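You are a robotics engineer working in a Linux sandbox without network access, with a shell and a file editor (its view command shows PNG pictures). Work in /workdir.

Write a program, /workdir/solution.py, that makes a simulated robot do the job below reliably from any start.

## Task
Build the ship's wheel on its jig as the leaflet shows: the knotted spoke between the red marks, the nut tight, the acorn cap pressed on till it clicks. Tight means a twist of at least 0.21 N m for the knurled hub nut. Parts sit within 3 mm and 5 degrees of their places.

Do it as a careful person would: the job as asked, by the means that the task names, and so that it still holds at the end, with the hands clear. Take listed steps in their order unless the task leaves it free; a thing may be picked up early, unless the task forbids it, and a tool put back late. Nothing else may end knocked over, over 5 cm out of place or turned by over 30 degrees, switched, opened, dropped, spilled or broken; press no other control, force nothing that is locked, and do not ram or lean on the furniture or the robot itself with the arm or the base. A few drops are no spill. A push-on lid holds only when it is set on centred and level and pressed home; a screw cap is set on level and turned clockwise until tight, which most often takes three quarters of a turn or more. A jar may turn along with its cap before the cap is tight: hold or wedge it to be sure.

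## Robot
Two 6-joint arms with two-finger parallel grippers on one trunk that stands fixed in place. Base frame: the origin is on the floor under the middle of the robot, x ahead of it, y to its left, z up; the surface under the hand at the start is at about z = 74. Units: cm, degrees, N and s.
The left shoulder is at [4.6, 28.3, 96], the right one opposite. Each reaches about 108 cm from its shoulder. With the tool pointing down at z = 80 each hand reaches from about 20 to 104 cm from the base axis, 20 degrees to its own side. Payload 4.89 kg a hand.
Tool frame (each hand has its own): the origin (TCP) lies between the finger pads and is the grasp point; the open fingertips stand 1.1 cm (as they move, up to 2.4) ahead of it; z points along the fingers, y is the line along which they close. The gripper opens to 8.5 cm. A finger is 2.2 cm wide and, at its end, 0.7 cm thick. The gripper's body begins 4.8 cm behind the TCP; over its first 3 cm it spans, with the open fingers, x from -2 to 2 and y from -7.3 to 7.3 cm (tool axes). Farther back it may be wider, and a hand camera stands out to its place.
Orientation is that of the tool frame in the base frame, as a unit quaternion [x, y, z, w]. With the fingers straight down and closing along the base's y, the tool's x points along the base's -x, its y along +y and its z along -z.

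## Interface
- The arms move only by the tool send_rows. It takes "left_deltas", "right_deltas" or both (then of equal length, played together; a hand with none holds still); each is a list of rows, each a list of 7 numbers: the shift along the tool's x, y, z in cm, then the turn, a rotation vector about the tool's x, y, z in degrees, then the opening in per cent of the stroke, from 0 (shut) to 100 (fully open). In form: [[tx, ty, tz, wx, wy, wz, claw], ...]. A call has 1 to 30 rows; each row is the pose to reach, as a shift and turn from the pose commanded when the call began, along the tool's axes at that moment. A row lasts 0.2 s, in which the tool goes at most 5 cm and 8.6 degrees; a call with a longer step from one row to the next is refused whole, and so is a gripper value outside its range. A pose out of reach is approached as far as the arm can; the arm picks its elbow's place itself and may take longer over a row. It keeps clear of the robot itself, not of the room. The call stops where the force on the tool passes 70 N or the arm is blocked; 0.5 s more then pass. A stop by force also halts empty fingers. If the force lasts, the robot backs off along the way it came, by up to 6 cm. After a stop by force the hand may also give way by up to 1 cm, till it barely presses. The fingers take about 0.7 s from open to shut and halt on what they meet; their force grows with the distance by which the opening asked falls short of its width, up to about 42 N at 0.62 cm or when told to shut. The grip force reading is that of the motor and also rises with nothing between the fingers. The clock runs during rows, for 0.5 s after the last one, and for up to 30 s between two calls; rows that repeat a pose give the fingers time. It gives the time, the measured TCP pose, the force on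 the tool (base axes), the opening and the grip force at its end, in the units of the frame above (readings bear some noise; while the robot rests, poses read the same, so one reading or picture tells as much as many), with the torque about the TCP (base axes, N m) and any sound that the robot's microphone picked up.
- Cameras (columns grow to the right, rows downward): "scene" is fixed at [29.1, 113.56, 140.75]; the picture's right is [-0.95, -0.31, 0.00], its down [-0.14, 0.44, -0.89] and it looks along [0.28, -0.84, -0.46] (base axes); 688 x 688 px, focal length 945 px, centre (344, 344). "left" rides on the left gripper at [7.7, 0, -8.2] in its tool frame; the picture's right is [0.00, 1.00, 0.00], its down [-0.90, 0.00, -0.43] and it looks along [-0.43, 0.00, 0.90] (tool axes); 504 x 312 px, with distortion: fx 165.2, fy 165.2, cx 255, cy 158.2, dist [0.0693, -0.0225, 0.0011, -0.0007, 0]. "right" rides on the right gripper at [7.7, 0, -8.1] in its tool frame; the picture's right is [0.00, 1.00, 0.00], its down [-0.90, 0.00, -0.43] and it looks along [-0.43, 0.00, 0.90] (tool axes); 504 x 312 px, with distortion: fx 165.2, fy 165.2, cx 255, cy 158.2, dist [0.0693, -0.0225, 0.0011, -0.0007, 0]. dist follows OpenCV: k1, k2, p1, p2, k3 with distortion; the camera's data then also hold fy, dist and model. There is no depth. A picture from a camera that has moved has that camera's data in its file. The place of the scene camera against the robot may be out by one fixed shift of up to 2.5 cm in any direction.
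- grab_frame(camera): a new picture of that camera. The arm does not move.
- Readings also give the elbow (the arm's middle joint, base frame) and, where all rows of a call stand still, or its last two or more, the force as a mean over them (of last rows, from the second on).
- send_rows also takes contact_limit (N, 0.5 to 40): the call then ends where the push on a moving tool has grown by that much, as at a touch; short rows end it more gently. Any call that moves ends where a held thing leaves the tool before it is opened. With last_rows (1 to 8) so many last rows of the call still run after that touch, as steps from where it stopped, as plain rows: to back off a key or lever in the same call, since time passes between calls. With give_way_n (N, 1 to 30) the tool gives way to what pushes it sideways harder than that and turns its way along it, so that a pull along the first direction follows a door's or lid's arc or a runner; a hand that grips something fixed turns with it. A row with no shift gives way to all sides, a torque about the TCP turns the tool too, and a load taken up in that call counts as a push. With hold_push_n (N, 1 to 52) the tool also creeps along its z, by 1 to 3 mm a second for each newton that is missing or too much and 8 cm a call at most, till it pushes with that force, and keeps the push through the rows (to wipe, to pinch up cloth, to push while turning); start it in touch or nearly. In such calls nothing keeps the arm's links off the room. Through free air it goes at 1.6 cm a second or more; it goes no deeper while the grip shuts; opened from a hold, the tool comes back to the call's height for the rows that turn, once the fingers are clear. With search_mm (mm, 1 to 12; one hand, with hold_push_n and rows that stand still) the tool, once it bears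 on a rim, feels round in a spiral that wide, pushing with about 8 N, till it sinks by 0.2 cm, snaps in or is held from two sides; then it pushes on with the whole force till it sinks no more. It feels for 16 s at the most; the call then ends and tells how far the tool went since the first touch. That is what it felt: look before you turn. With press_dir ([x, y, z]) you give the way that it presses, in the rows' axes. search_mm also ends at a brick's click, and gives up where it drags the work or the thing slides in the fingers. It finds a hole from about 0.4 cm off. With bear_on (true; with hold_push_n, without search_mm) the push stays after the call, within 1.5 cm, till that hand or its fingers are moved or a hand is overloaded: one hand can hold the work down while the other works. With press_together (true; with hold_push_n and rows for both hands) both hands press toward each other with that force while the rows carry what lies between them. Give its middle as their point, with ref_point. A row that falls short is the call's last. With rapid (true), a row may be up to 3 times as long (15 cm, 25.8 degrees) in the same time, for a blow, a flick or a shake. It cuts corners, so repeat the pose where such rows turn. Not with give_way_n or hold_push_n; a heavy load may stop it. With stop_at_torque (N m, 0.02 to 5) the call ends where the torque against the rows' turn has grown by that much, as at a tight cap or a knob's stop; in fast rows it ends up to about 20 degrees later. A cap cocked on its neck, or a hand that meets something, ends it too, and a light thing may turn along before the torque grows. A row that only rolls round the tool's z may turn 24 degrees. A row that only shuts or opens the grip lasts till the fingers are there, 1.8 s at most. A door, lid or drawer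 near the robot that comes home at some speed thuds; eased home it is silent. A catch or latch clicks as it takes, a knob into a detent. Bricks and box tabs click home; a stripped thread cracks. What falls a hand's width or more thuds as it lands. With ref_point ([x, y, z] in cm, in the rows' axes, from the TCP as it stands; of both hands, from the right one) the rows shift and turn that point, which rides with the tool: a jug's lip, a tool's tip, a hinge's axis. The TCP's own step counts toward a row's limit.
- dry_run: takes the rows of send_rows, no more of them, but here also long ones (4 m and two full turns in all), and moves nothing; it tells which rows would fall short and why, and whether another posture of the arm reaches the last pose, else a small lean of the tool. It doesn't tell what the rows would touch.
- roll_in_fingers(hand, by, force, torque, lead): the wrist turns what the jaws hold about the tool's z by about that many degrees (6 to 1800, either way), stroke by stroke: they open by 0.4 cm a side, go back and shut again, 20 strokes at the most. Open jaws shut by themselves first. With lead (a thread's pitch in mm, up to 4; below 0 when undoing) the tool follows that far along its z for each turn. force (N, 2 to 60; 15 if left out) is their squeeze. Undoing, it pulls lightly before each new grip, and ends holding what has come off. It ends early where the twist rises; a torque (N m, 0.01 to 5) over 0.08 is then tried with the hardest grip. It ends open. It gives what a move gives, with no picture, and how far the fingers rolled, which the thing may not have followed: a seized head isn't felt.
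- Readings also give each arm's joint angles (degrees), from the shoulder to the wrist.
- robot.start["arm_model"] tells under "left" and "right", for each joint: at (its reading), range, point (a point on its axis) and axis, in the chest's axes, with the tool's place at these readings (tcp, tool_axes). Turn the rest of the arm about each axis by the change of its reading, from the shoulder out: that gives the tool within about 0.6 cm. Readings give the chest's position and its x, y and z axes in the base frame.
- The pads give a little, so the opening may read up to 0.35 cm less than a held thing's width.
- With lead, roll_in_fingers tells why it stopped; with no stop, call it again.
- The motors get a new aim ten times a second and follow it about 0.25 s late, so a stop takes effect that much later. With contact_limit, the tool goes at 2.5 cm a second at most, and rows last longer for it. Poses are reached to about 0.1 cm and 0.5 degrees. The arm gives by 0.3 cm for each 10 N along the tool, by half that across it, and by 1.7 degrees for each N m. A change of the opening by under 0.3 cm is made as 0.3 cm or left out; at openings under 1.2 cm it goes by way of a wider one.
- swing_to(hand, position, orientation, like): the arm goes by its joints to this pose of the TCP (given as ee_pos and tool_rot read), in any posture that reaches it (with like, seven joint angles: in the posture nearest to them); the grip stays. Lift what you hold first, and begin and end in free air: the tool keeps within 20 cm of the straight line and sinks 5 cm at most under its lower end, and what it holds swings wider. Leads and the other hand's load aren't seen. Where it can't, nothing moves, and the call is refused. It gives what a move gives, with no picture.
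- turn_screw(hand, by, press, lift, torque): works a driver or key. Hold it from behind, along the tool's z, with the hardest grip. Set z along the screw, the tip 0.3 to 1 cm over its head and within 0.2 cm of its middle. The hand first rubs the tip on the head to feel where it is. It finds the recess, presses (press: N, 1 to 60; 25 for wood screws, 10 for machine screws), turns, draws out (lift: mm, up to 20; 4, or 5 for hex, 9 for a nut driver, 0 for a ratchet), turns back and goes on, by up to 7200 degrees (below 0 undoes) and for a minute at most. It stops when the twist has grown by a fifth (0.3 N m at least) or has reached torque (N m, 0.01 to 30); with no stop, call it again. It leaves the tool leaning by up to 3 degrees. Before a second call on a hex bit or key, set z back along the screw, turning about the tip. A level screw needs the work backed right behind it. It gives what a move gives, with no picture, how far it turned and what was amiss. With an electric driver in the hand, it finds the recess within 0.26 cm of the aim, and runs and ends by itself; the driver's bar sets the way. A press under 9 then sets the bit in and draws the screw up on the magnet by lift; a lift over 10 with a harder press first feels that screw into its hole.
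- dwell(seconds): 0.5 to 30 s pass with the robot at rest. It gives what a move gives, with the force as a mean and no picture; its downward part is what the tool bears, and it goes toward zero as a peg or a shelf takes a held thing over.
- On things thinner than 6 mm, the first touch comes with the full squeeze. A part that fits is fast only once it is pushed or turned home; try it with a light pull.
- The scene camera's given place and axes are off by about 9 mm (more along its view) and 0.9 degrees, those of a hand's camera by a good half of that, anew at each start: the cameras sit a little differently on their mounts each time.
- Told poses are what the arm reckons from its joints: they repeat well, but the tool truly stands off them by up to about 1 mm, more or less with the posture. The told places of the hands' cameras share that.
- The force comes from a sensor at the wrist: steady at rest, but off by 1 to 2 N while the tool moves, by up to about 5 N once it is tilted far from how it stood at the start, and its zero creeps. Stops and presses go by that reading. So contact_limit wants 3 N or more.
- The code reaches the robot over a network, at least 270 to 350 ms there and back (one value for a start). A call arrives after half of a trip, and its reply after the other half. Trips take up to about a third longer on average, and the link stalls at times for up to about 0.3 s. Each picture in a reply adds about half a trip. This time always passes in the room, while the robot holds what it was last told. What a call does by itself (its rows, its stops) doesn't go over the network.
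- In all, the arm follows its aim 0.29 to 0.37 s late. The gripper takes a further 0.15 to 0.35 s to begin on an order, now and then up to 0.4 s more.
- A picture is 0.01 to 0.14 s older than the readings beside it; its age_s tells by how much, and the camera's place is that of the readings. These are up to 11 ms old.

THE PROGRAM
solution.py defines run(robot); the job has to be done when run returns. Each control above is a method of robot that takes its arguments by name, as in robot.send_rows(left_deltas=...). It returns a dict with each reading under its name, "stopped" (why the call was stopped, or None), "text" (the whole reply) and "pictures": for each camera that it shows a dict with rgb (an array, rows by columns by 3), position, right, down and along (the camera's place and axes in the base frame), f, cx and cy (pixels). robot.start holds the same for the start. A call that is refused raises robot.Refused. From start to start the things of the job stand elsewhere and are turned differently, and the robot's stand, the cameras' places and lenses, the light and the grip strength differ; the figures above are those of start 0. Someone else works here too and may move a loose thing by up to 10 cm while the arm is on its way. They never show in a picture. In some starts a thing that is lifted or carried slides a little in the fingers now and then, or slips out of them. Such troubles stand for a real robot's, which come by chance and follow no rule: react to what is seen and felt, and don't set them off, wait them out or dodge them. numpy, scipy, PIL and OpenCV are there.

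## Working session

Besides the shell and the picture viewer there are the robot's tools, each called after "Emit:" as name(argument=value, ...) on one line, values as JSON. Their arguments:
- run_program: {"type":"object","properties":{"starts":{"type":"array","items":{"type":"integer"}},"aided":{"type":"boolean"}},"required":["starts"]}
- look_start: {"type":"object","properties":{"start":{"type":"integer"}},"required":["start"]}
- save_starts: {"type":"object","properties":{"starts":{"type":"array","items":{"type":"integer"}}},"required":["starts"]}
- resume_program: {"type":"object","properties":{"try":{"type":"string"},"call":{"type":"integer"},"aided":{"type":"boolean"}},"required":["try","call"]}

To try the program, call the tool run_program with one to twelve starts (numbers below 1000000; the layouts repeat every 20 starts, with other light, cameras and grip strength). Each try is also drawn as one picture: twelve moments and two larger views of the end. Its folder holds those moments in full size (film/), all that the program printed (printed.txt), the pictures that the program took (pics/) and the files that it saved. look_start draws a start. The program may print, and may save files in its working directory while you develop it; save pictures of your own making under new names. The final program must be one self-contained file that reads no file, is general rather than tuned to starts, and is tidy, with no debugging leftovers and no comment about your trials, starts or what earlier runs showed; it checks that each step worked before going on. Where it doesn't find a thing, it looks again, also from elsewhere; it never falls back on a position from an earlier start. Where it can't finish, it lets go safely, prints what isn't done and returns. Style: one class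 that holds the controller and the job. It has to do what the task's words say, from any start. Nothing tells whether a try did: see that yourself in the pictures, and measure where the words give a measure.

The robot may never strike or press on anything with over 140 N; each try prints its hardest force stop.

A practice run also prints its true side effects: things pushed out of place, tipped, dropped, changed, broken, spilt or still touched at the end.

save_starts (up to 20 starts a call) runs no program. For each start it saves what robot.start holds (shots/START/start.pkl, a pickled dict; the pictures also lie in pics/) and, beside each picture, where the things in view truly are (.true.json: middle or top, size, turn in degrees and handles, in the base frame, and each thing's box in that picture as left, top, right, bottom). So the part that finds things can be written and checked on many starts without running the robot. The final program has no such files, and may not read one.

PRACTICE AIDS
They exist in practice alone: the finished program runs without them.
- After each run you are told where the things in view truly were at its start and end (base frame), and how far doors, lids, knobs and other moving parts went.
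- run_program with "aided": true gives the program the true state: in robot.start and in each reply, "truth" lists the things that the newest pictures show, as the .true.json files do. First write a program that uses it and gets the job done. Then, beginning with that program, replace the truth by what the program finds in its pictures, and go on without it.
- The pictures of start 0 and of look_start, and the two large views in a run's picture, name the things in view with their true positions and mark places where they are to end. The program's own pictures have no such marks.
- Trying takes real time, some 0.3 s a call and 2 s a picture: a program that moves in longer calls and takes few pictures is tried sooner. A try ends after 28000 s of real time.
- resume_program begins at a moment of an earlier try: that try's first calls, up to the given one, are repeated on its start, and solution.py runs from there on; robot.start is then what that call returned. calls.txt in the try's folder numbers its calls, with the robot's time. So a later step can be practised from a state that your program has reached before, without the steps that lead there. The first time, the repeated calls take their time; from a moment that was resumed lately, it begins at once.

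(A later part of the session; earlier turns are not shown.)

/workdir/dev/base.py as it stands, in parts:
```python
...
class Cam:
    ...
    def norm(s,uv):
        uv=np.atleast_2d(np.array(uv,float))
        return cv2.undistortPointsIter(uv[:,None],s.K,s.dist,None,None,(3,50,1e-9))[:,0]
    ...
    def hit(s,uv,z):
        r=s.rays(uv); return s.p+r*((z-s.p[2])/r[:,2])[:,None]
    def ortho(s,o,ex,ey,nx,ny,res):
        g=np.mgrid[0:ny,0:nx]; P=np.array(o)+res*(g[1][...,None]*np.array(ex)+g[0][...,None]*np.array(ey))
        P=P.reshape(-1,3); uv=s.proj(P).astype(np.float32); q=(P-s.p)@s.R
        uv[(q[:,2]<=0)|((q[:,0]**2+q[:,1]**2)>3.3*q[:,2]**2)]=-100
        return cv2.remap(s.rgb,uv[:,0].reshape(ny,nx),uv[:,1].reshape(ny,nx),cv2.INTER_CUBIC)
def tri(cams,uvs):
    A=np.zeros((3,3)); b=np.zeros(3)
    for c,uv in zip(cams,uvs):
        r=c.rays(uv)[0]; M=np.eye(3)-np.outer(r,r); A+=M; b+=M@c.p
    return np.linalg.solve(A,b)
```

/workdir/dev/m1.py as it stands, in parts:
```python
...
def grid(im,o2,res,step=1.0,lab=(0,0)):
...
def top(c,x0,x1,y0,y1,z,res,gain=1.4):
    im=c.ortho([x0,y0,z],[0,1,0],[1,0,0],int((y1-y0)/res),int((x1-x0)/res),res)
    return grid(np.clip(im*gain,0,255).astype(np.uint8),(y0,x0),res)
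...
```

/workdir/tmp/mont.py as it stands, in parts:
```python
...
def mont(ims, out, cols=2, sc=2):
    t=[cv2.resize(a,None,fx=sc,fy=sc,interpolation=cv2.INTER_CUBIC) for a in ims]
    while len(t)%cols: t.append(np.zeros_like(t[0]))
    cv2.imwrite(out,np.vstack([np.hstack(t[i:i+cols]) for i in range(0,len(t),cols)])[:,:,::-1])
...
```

View /workdir/tmp/a.png

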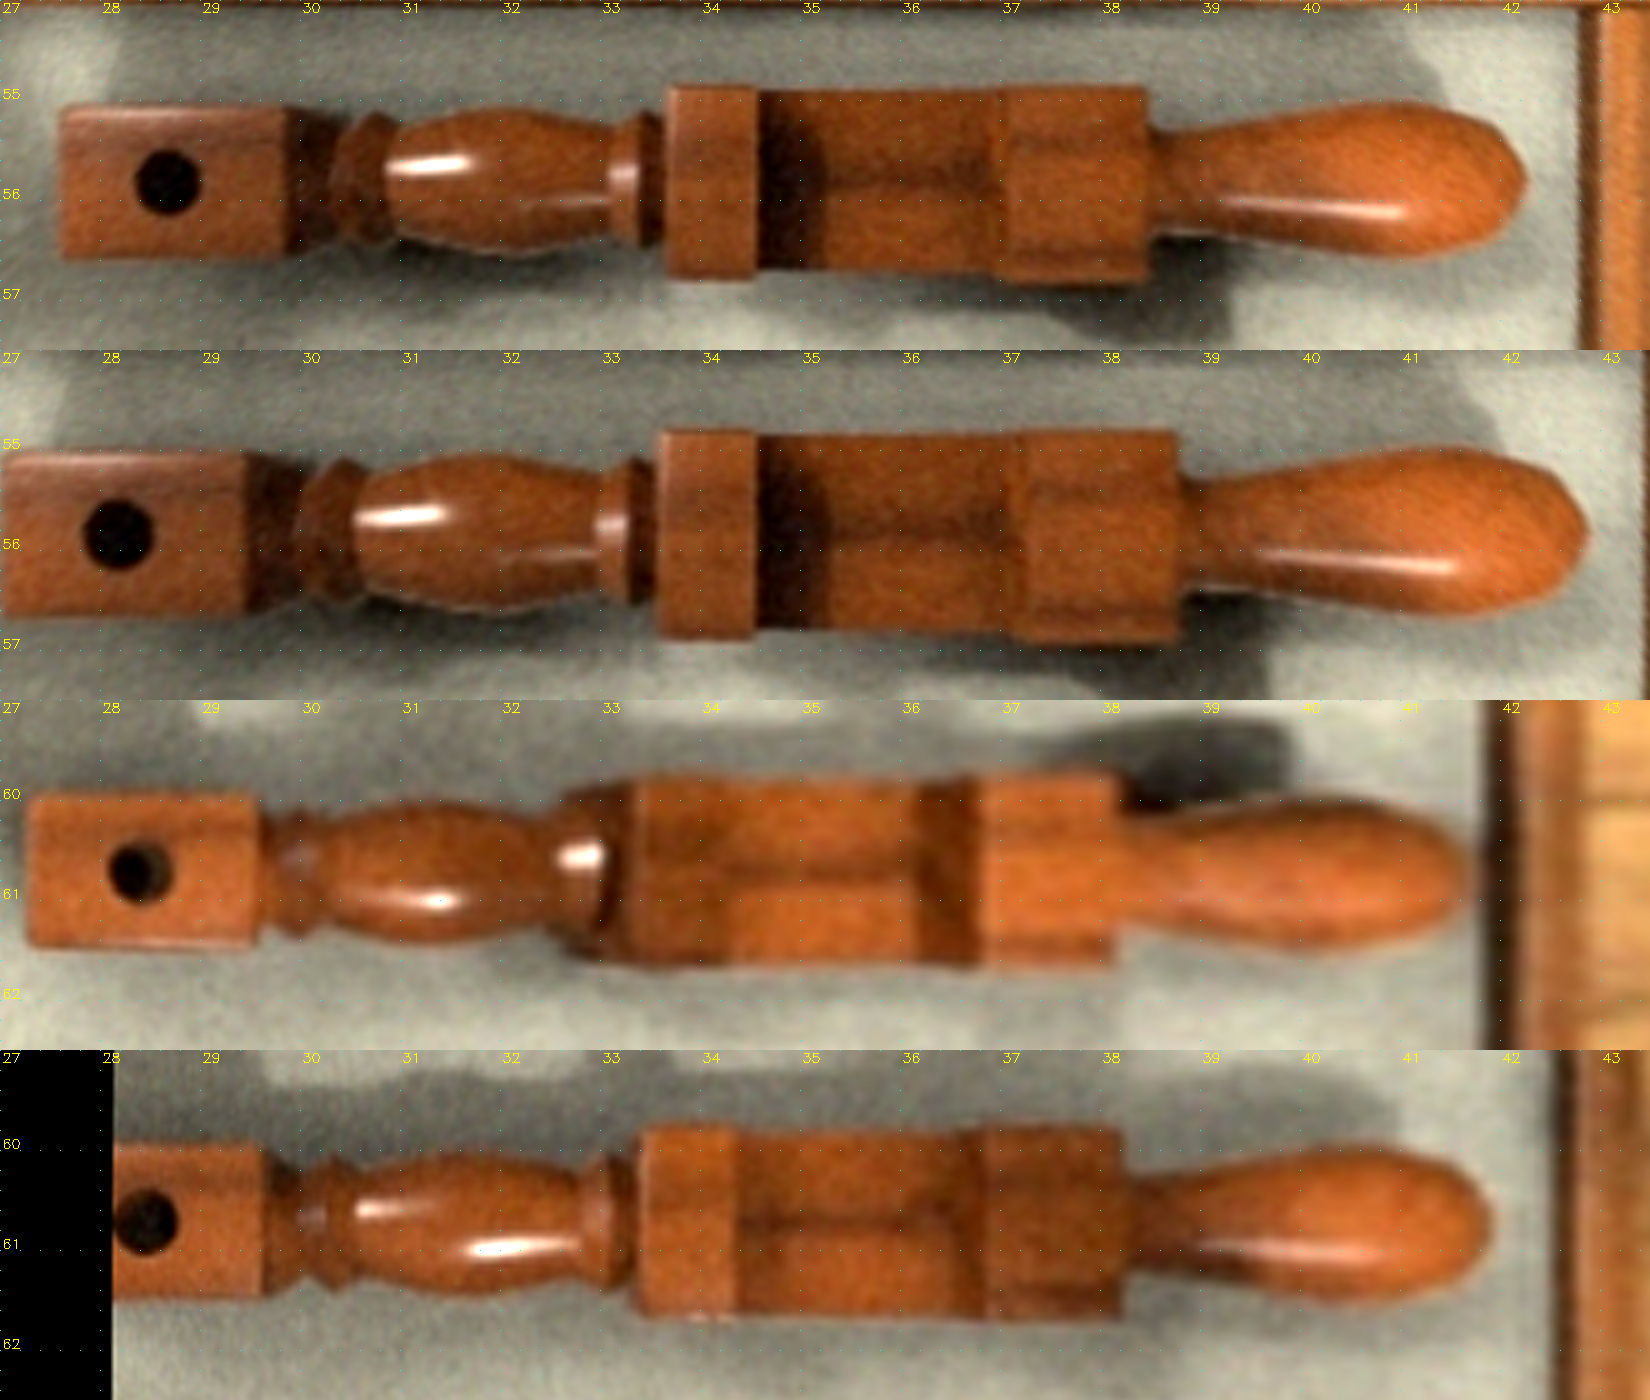

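```bash
cd /workdir; cat > dev/m2.py <<'E'
import sys; sys.path.insert(0,'/workdir/dev')
from m1 import *
L=pickle.load(open('runs/002_start0/log.pkl','rb'))
cl=np.array([-0.188,-0.09,-0.452,-0.286,-0.272,-0.065])
C=[Cam(l['pic'],cl) for l in L]
s=1.974
f=lambda u,v,i:((u-995*(i%2))/s-0.25,(v-616*(i//2))/s-0.25)
print(tri([C[0],C[2],C[4]],[f(69,183,0),f(216,798,2),f(1051,286,1)][:2]+[f(349,1417,4)]))
print(tri([C[0],C[2],C[4]],[f(611,199,0),f(752,812,2),f(882,1426,4)]))
print('4',tri([C[0],C[4]],[f(120,477,0),f(420,1700,4)]))
print('5',tri([C[0],C[2],C[5]],[f(537,350,0),f(683,965,2),f(1820,1695,5)]))
print('3',tri([C[2],C[4]],[f(412,1085,2),f(550,1697,4)]))
print('plate',C[13].hit([((1445-958)/1.9,(1418-1186)/1.9)],77),'cap',C[14].hit([(457/1.9,220/1.9)],76.3))
print('nut',C[24].hit([((1410-958)/1.9,(760-593)/1.9)],76.6))
E
python3 dev/m2.py
```

```text
[ 90.82293284 -13.56147567  74.43194931]
[92.09573381 28.46639271 74.32138891]
4 [101.50903054  -7.56960343  93.22844223]
5 [97.89375985 22.3162896  85.239489  ]
3 [101.00150492   1.95583071  93.10943143]
plate [[58.30972056 20.75445461 77.        ]] cap [[82.96308884 21.45652801 76.3       ]]
nut [[ 57.58344107 -12.4031495   76.6       ]]
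```

```bash
cd /workdir; cat > dev/xlib.py <<'E'
import numpy as np, pickle, os, time
from scipy.spatial.transform import Rotation as Rot
R0=np.array([[-1,0,0],[0,1,0],[0,0,-1.]])
def Rz(a): return Rot.from_euler('z',a,degrees=True).as_matrix()
def Ry(a): return Rot.from_euler('y',a,degrees=True).as_matrix()
def Rx(a): return Rot.from_euler('x',a,degrees=True).as_matrix()
def O(yaw=0,tilt=0,roll=0): return Rz(yaw)@Ry(-tilt)@Rx(roll)@R0
CAM=np.array([7.7,0,-8.2])
class C:
    def __init__(s,robot):
        s.r=robot; s.last=robot.start
        s.cmd={h:(np.array(robot.start[h+'_ee_pos']),Rot.from_quat(robot.start[h+'_tool_rot']).as_matrix()) for h in('left','right')}
        s.claw={h:min(100,robot.start[h+'_grip_width']/8.5*100) for h in('left','right')}; s.log=[]
    def sync(s,h,o):
        s.last=o; s.cmd[h]=(np.array(o[h+'_ee_pos']),Rot.from_quat(o[h+'_tool_rot']).as_matrix())
    def show(s,h,o,tag=''):
        print(tag,h,o[h+'_ee_pos'],o['stopped'],'F',o[h+'_ft_force'],o.get(h+'_mean force'),'M',o[h+'_moment'],'w',o[h+'_grip_width'],o[h+'_finger_force'],'q',o[h+'_joint angles'],o['clock'],[l for l in o['text'].split('\n') if not l.startswith(('left','right','chest','clock'))])
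    def go(s,h,p=None,R=None,claw=None,step=3,hold=2,**kw):
        p0,Ra=s.cmd[h]; p=p0 if p is None else np.array(p,float); R=Ra if R is None else R
        if claw is not None: s.claw[h]=claw
        d=Ra.T@(p-p0); w=Rot.from_matrix(Ra.T@R).as_rotvec(degrees=True)
        n=min(30-hold,int(max(1,np.ceil(np.linalg.norm(d)/step),np.ceil(np.linalg.norm(w)/8))))
        rows=[list(d*k/n)+list(w*k/n)+[s.claw[h]] for k in range(1,n+1)]
        rows+= [rows[-1]]*hold
        o=s.r.send_rows(**{h+'_deltas':rows},**kw); s.last=o
        s.cmd[h]=(p,R)
        if o['stopped'] or np.linalg.norm(p-o[h+'_ee_pos'])>0.6 or 'hold_push_n' in kw or 'give_way_n' in kw: s.sync(h,o)
        s.show(h,o,str(p.round(2)))
        return o
    def cam(s,h,p,R): return s.go(h,np.array(p)-R@CAM,R)
    def snap(s,h,tag):
        o=s.r.grab_frame(camera=h)
        print('snap',len(s.log),tag)
        s.log.append(dict(tag=tag,h=h,pic=dict(o['pictures'][h]),last={k:v for k,v in s.last.items() if k not in('pictures',)},truth=o.get('truth')))
        pickle.dump(s.log,open('log.pkl','wb'))
        return o
E
cat > solution.py <<'E'
import sys; sys.path.insert(0,'/workdir/dev')
from xlib import *
def run(robot):
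    c=C(robot)
    n=np.array([0.866,-0.026,-0.5])
    c.go('left',[80,20,100],O(0,65))
    for p in ([97.9,22.3,85.2],[98,12,85.2],[101.4,2,93.1],[101.5,-7.6,93.2]):
        c.cam('left',np.array(p)-n*13.5+[-1,0,-2],O(0,65)); c.cam('left',np.array(p)-n*11+[-1,0,-2],O(0,65)); c.snap('left','leaf')
    c.go('left',[80,5,98],O(0,30))
    J=np.array([70.5,6,0])
    def jig(h,sg):
        for yaw,tilt,r,z in [(0,0,7,95),(0,0,0,97),(60,0,6,95),(120,0,6,95),(120,0,3,94),(60,25,12,90),(0,25,13,89),(0,35,10,88),(-60,25,12,90),(-60,0,6,95),(-120,0,6,95),(-120,0,3,94),(-60,-25,-2,97),(0,-25,-2,97)]:
            c.cam(h,J+Rz(yaw)@[-r,0,z],O(yaw,tilt)); c.snap(h,'jig')
    jig('left',1)
    c.go('left',[68,6,90],O(0,0))
    c.go('left',[66,6,90],O(0,50)); c.cam('left',[54,6,83],O(0,50)); c.snap('left','jiglow')
    c.cam('left',[60,6,84],O(0,55)); c.snap('left','jiglow')
    c.go('left',[66,21,90],O(0,50)); c.cam('left',[51,21,81],O(0,50)); c.snap('left','platelow')
    c.go('left',[66,21,90],O(0,50)); c.go('left',[80,21,90],O(0,50));  c.cam('left',[76,21.5,82],O(0,50)); c.snap('left','caplow')
    c.go('left',[80,21,92],O(0,30))
    c.go('left',[62,35,90],O(0,50)); c.cam('left',[49,35,80],O(0,50)); c.snap('left','spokelow')
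    c.go('left',[60,35,98],O(0,0))
    c.go('right',[65,-10,98],O(0,0))
    jig('right',-1)
    c.go('right',[66,-16,92],O(0,0))
    for p in ([57.5,-12.5,87],[65,-16.5,87],[65,-28.5,87],[71,-22,87],[58,-25,87]):
        c.cam('right',p,O(0,0)); c.snap('right','parts')
    c.go('right',[66,-14,92],O(0,50)); c.cam('right',[51,-14,81],O(0,50)); c.snap('right','nutlow')
    c.cam('right',[58,-16.5,81],O(0,50)); c.snap('right','rimlow')
    c.cam('right',[58,-28.5,81],O(0,50)); c.snap('right','rimlow')
    c.go('right',[66,-25,92],O(0,0))
    for w in (100,60,30,0):
        c.go('right',claw=w,hold=5); c.snap('right','fingers')
E
```

```text
(no output)
```

Emit:
run_program(starts=[0], aided=true)

```text
start 0: the program ran to its end; ended at 190 s after 116 calls; force stops 0; side effects: none; picture: runs/003_start0/film.png
truly, at the start (base frame, cm): knotted king spoke middle [58.0, -25.0, 76.1], turned -90.0 degrees; turned wheel spoke middle [55.8, 35.2, 76.1], turned 90.0 degrees; turned wheel spoke middle [60.7, 35.0, 76.1], turned 90.0 degrees; turned wheel spoke middle [65.6, 35.4, 76.1], turned 90.0 degrees; turned wheel spoke middle [70.5, 35.2, 76.1], turned 90.0 degrees; turned wheel spoke middle [75.4, 35.0, 76.1], turned 90.0 degrees; turned wheel spoke middle [80.3, 35.4, 76.1], turned 90.0 degrees; turned wheel spoke middle [85.2, 35.2, 76.1], turned 90.0 degrees; curved rim piece middle [83.7, -16.5, 76.3], turned 0.0 degrees; curved rim piece middle [83.7, -28.5, 76.3], turned 0.0 degrees; curved rim piece middle [77.5, -16.5, 76.3], turned 0.0 degrees; curved rim piece middle [77.5, -28.5, 76.3], turned 0.0 degrees; curved rim piece middle [71.3, -16.5, 76.3], turned 0.0 degrees; curved rim piece middle [71.3, -28.5, 76.3], turned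 0.0 degrees; curved rim piece middle [65.1, -16.5, 76.3], turned 0.0 degrees; curved rim piece middle [65.1, -28.5, 76.3], turned 0.0 degrees
truly, at the end (base frame, cm): knotted king spoke middle [58.0, -25.0, 76.1], turned -90.0 degrees; turned wheel spoke middle [55.8, 35.2, 76.1], turned 90.0 degrees; turned wheel spoke middle [60.7, 35.0, 76.1], turned 90.0 degrees; turned wheel spoke middle [65.6, 35.4, 76.1], turned 90.0 degrees; turned wheel spoke middle [70.5, 35.2, 76.1], turned 90.0 degrees; turned wheel spoke middle [75.4, 35.0, 76.1], turned 90.0 degrees; turned wheel spoke middle [80.3, 35.4, 76.1], turned 90.0 degrees; turned wheel spoke middle [85.2, 35.2, 76.1], turned 90.0 degrees; curved rim piece middle [83.7, -16.5, 76.3], turned 0.0 degrees; curved rim piece middle [83.7, -28.5, 76.3], turned 0.0 degrees; curved rim piece middle [77.5, -16.5, 76.3], turned 0.0 degrees; curved rim piece middle [77.5, -28.5, 76.3], turned 0.0 degrees; curved rim piece middle [71.3, -16.5, 76.3], turned 0.0 degrees; curved rim piece middle [71.3, -28.5, 76.3], turned 0.0 degrees; curved rim piece middle [65.1, -16.5, 76.3], turned 0.0 degrees; curved rim piece middle [65.1, -28.5, 76.3], turned 0.0 degrees
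ap 37 parts
[ 72.7 -16.5  78.8] right [72.68, -16.48, 78.67] None F [-0.2, 0.5, -0.2] [0.37, 0.32, -0.12] M [-0.1, -0.04, -0.01] w 8.53 0.0 q [10.0, 43.3, 0.0, 84.6, 127.9, 89.8, 9.9] 155.1 []
snap 38 parts
[ 72.7 -28.5  78.8] right [72.67, -28.49, 78.68] None F [0.1, 0.6, -0.4] [0.05, 0.07, -0.14] M [-0.09, 0.0, 0.0] w 8.53 0.1 q [0.0, 39.7, 0.0, 91.4, 131.1, 89.8, -0.1] 157.8 []
snap 39 parts
[ 78.7 -22.   78.8] right [78.71, -21.94, 78.66] None F [0.4, 0.4, -0.3] [0.46, 0.57, -0.19] M [-0.07, 0.04, 0.0] w 8.53 0.0 q [5.1, 47.8, 0.0, 75.7, 123.5, 89.8, 5.0] 160.3 []
snap 40 parts
[ 65.7 -25.   78.8] right [65.73, -25.0, 78.68] None F [0.7, 0.8, 0.0] [-0.09, 0.33, -0.1] M [-0.12, 0.08, 0.0] w 8.53 0.1 q [3.3, 33.8, 0.0, 102.7, 136.5, 89.8, 3.2] 163.2 []
snap 41 parts
[ 66. -14.  92.] right [65.98, -14.0, 91.9] None F [0.2, 1.3, -0.1] [0.22, 1.15, 0.93] M [-0.21, -0.01, -0.23] w 8.53 0.0 q [18.3, 28.9, 0.0, 118.8, 196.1, 103.6, 12.1] 166.5 []
[ 62.23 -14.    81.63] right [62.21, -13.99, 81.58] None F [0.5, 1.2, 0.3] [0.23, 1.08, 0.4] M [-0.19, 0.06, -0.19] w 8.53 0.1 q [19.9, 41.9, 0.0, 123.5, 213.5, 104.8, 13.2] 168.7 []
snap 42 nutlow
[ 69.23 -16.5   81.63] right [69.24, -16.44, 81.54] None F [0.4, 0.8, 0.6] [0.76, 1.03, 0.75] M [-0.17, 0.1, -0.16] w 8.53 0.0 q [14.5, 44.2, 0.0, 115.7, 208.9, 100.7, 9.6] 171.3 []
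snap 43 rimlow
[ 69.23 -28.5   81.63] right [69.26, -28.48, 81.46] None F [0.3, 1.5, 0.5] [0.28, 1.01, 0.57] M [-0.21, 0.08, -0.23] w 8.53 0.0 q [0.0, 42.3, 0.0, 123.4, 215.5, 89.7, 0.1] 174.0 []
snap 44 rimlow
[ 66. -25.  92.] right [65.95, -24.99, 91.9] None F [0.1, 0.2, -0.2] [-0.66, 0.28, -0.16] M [-0.05, 0.01, -0.01] w 8.53 0.1 q [3.4, 23.0, 0.0, 96.0, 118.9, 89.9, 3.5] 177.3 []
[ 66. -25.  92.] right [65.95, -24.99, 91.89] None F [-0.3, 0.3, -0.1] [-0.11, 0.28, -0.05] M [-0.06, -0.05, -0.01] w 8.53 0.2 q [3.4, 23.0, 0.0, 96.0, 118.9, 89.9, 3.5] 179.5 []
snap 45 fingers
[ 66. -25.  92.] right [65.96, -24.99, 91.89] None F [0.1, 0.3, 0.0] [-0.1, 0.25, -0.03] M [-0.06, -0.01, -0.01] w 5.11 0.1 q [3.4, 23.0, 0.0, 96.0, 118.9, 89.9, 3.5] 182.8 []
snap 46 fingers
[ 66. -25.  92.] right [65.96, -24.99, 91.89] None F [-0.2, 0.4, 0.2] [-0.12, 0.28, -0.08] M [-0.08, -0.05, -0.01] w 2.52 0.1 q [3.4, 23.0, 0.0, 96.0, 118.9, 89.9, 3.5] 186.0 []
snap 47 fingers
[ 66. -25.  92.] right [65.96, -24.99, 91.89] None F [-0.3, 0.4, -0.2] [-0.16, 0.32, -0.12] M [-0.07, -0.07, -0.02] w 0.0 31.4 q [3.4, 23.0, 0.0, 96.0, 118.9, 89.9, 3.5] 189.2 []
snap 48 fingers
```

```bash
cd /workdir; python3 dev/ba.py runs/003_start0/log.pkl; python3 - <<'E'
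import sys; sys.path.insert(0,'dev'); sys.path.insert(0,'tmp')
from base import *; from mont import mont
L=pickle.load(open('runs/003_start0/log.pkl','rb'))
print([(i,l['tag']) for i,l in enumerate(L)])
ims=[]
for i,ctr in ((3,[101.5,-7.6,93.2]),(0,[97.9,22.3,85.2])):
    c=Cam(L[i]['pic'],np.array([-0.188,-0.09,-0.452,-0.286,-0.272,-0.065]))
    ex=np.array([-0.03,-1,0]); ey=np.array([-0.5,0,-0.866])
    ims.append(np.clip(1.3*c.ortho(np.array(ctr)-6*ex-6*ey,ex,ey,700,700,12/700),0,255).astype(np.uint8))
cv2.imwrite('tmp/a.png',np.hstack(ims)[:,:,::-1])
mont([np.clip(1.3*L[i]['pic']['rgb'][:220,110:400][::-1,::-1],0,255).astype(np.uint8) for i in (18,19,20,21,22,42,43,44,48)],'tmp/b.png',3,2.2)
E
```

```text
5532 3.50158726515202 0.35502530730296455 [-0.202 -0.098 -0.454 -0.331 -0.279 -0.073] sd [0.0069 0.009  0.0117 0.0153 0.0162 0.0123]
5643 11.666514949960865 0.26120857699805067 [-0.365 -0.076  0.708 -0.246 -0.27  -0.053] sd [0.0063 0.0078 0.0156 0.0171 0.0177 0.0171]
[(0, 'leaf'), (1, 'leaf'), (2, 'leaf'), (3, 'leaf'), (4, 'jig'), (5, 'jig'), (6, 'jig'), (7, 'jig'), (8, 'jig'), (9, 'jig'), (10, 'jig'), (11, 'jig'), (12, 'jig'), (13, 'jig'), (14, 'jig'), (15, 'jig'), (16, 'jig'), (17, 'jig'), (18, 'jiglow'), (19, 'jiglow'), (20, 'platelow'), (21, 'caplow'), (22, 'spokelow'), (23, 'jig'), (24, 'jig'), (25, 'jig'), (26, 'jig'), (27, 'jig'), (28, 'jig'), (29, 'jig'), (30, 'jig'), (31, 'jig'), (32, 'jig'), (33, 'jig'), (34, 'jig'), (35, 'jig'), (36, 'jig'), (37, 'parts'), (38, 'parts'), (39, 'parts'), (40, 'parts'), (41, 'parts'), (42, 'nutlow'), (43, 'rimlow'), (44, 'rimlow'), (45, 'fingers'), (46, 'fingers'), (47, 'fingers'), (48, 'fingers')]
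```

View /workdir/tmp/a.png

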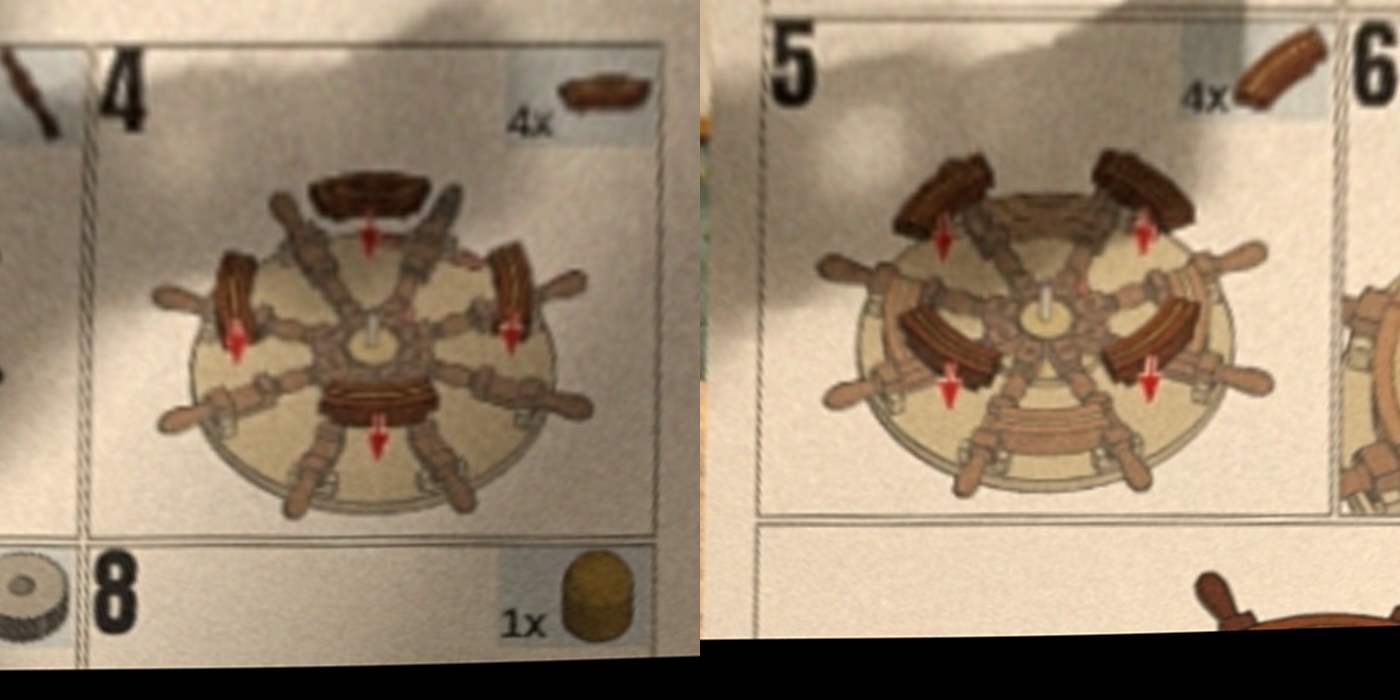

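View /workdir/tmp/b.png

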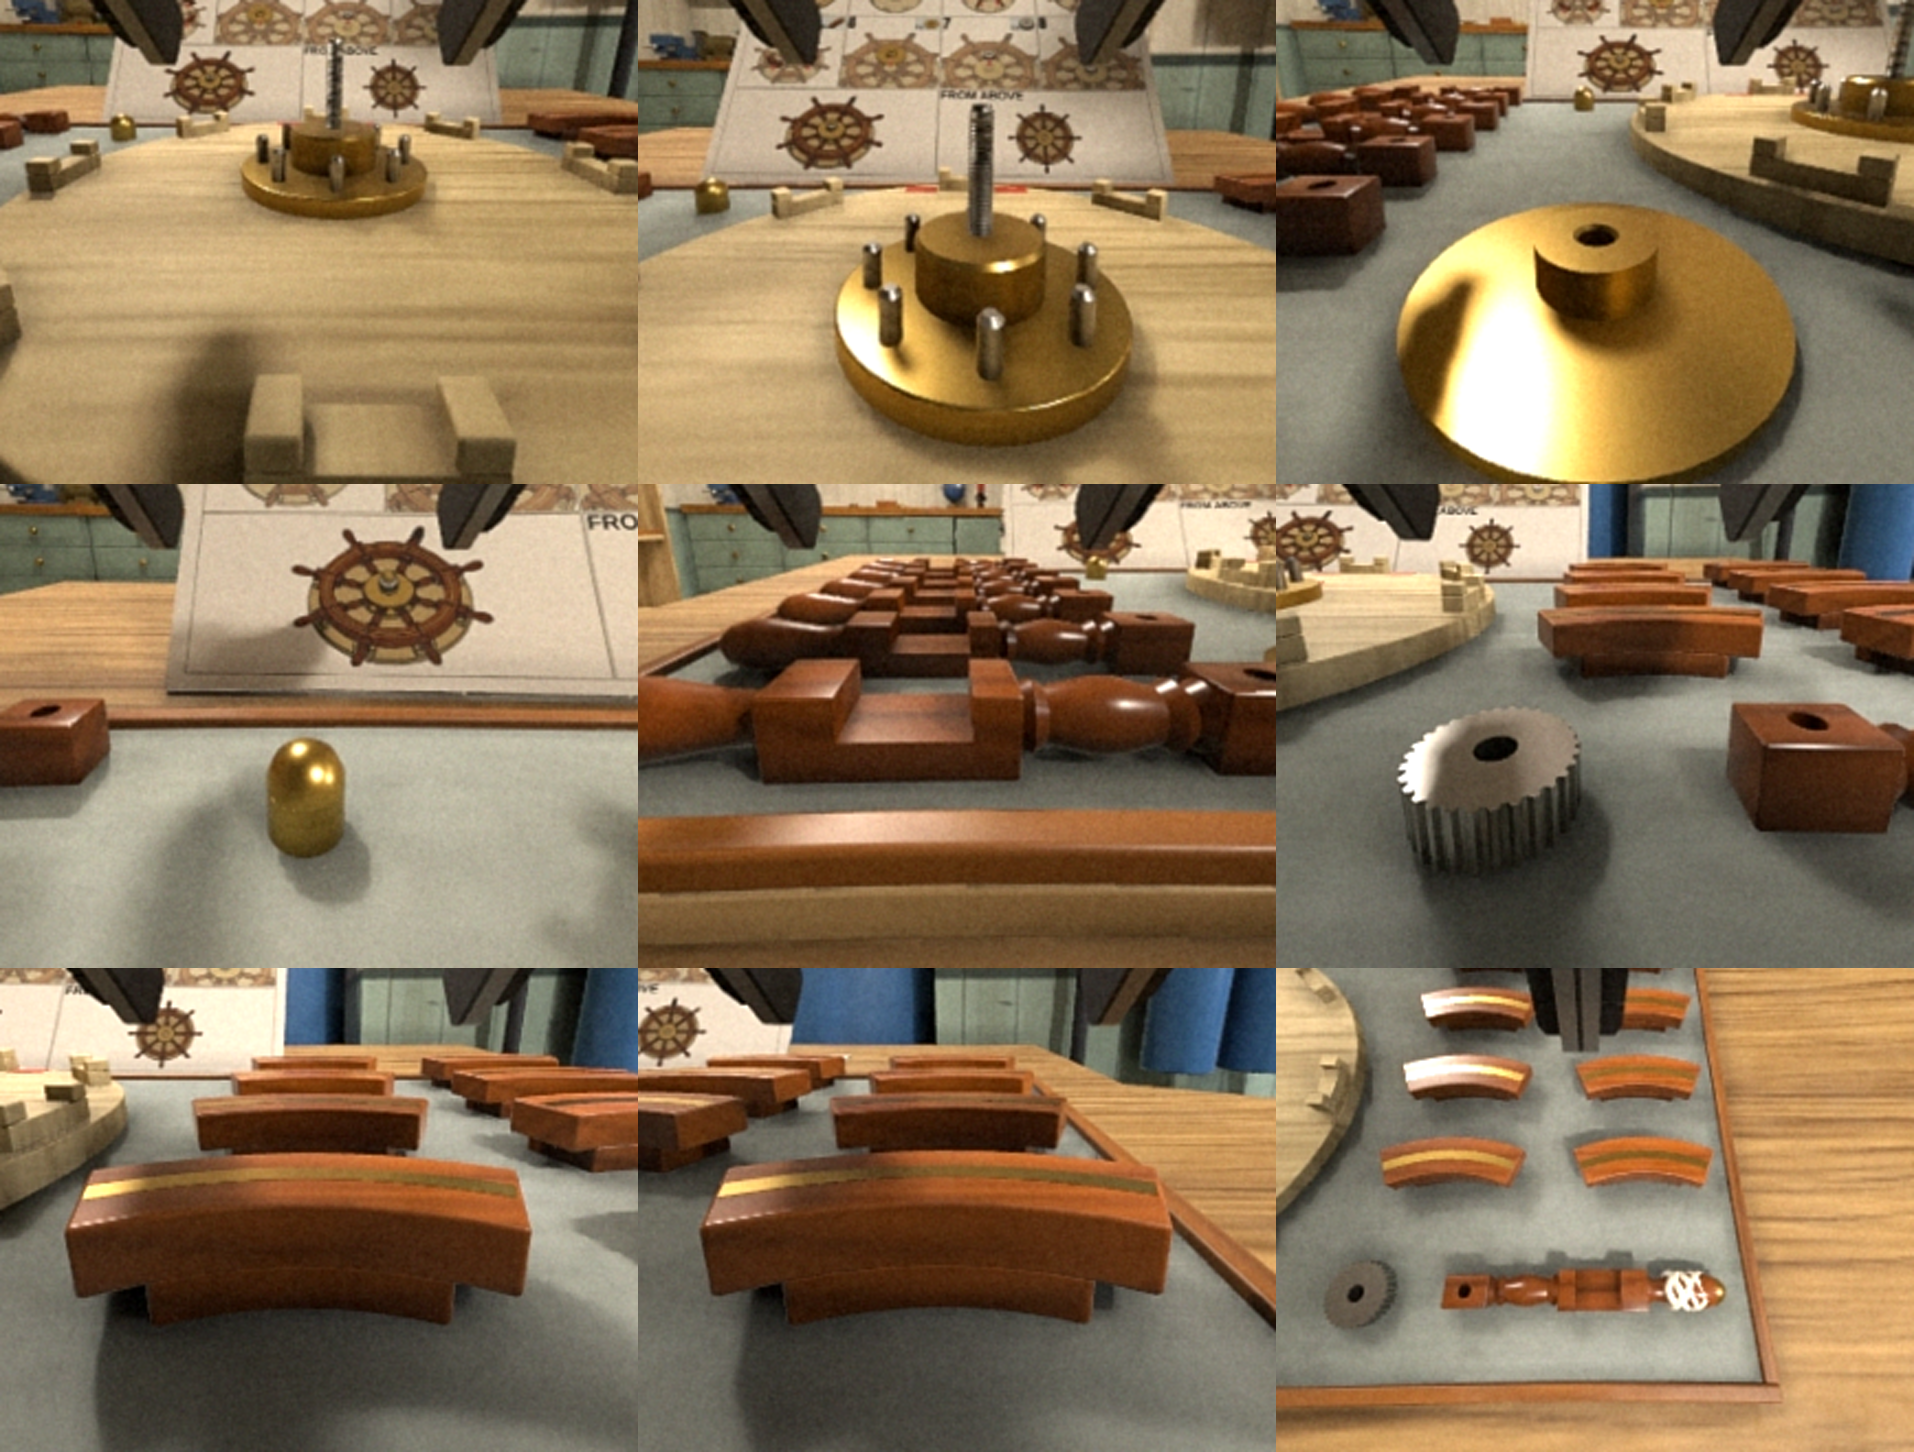

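```bash
cd /workdir; cat > dev/m3.py <<'E'
import sys; sys.path.insert(0,'/workdir/dev')
from m1 import *
L=pickle.load(open('runs/003_start0/log.pkl','rb'))
cc={'left':np.array([-0.2,-0.095,-0.453,-0.32,-0.275,-0.07]),'right':np.array([-0.365,-0.076,0.708,-0.246,-0.27,-0.053])}
C=[Cam(l['pic'],cc[l['h']]) for l in L]
def side(c,x,y0,y1,z0,z1,res,gain=1.5):
    im=c.ortho([x,y0,z0],[0,1,0],[0,0,1],int((y1-y0)/res),int((z1-z0)/res),res)
    return grid(np.clip(im*gain,0,255).astype(np.uint8),(y0,z0),res)
if __name__=='__main__':
    a=top(C[5],56.5,84.5,-8,20,76.4,0.025,1.2)
    b=np.vstack([side(C[19],70.5,1,11,75.5,84.5,0.0143)[:629,:699],side(C[18],57.6,1,11,73.5,80.6,0.0143)[:491,:699]])
    cv2.imwrite('tmp/a.png',np.hstack([a,b])[:,:,::-1])
    ims=[side(C[20],58.3,16,26,74,78,0.0125),side(C[21],83,16.5,26.5,74,78,0.0125),side(C[42],57.5,-17.5,-7.5,74,78,0.0125),side(C[22],54.8,31,41,74,78,0.0125),side(C[43],63.6,-21.5,-11.5,74,78,0.0125),top(C[38],63,67,-21.5,-11.5,77.4,0.0125),top(C[37],55.5,59.5,-17.5,-7.5,76.6,0.0125),top(C[41],56,60,-34,-24,76.1,0.0125)]
    cv2.imwrite('tmp/b.png',np.vstack([np.hstack(ims[i:i+2]) for i in range(0,8,2)])[:,:,::-1])
E
python3 dev/m3.py
```

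```text
(no output)
```

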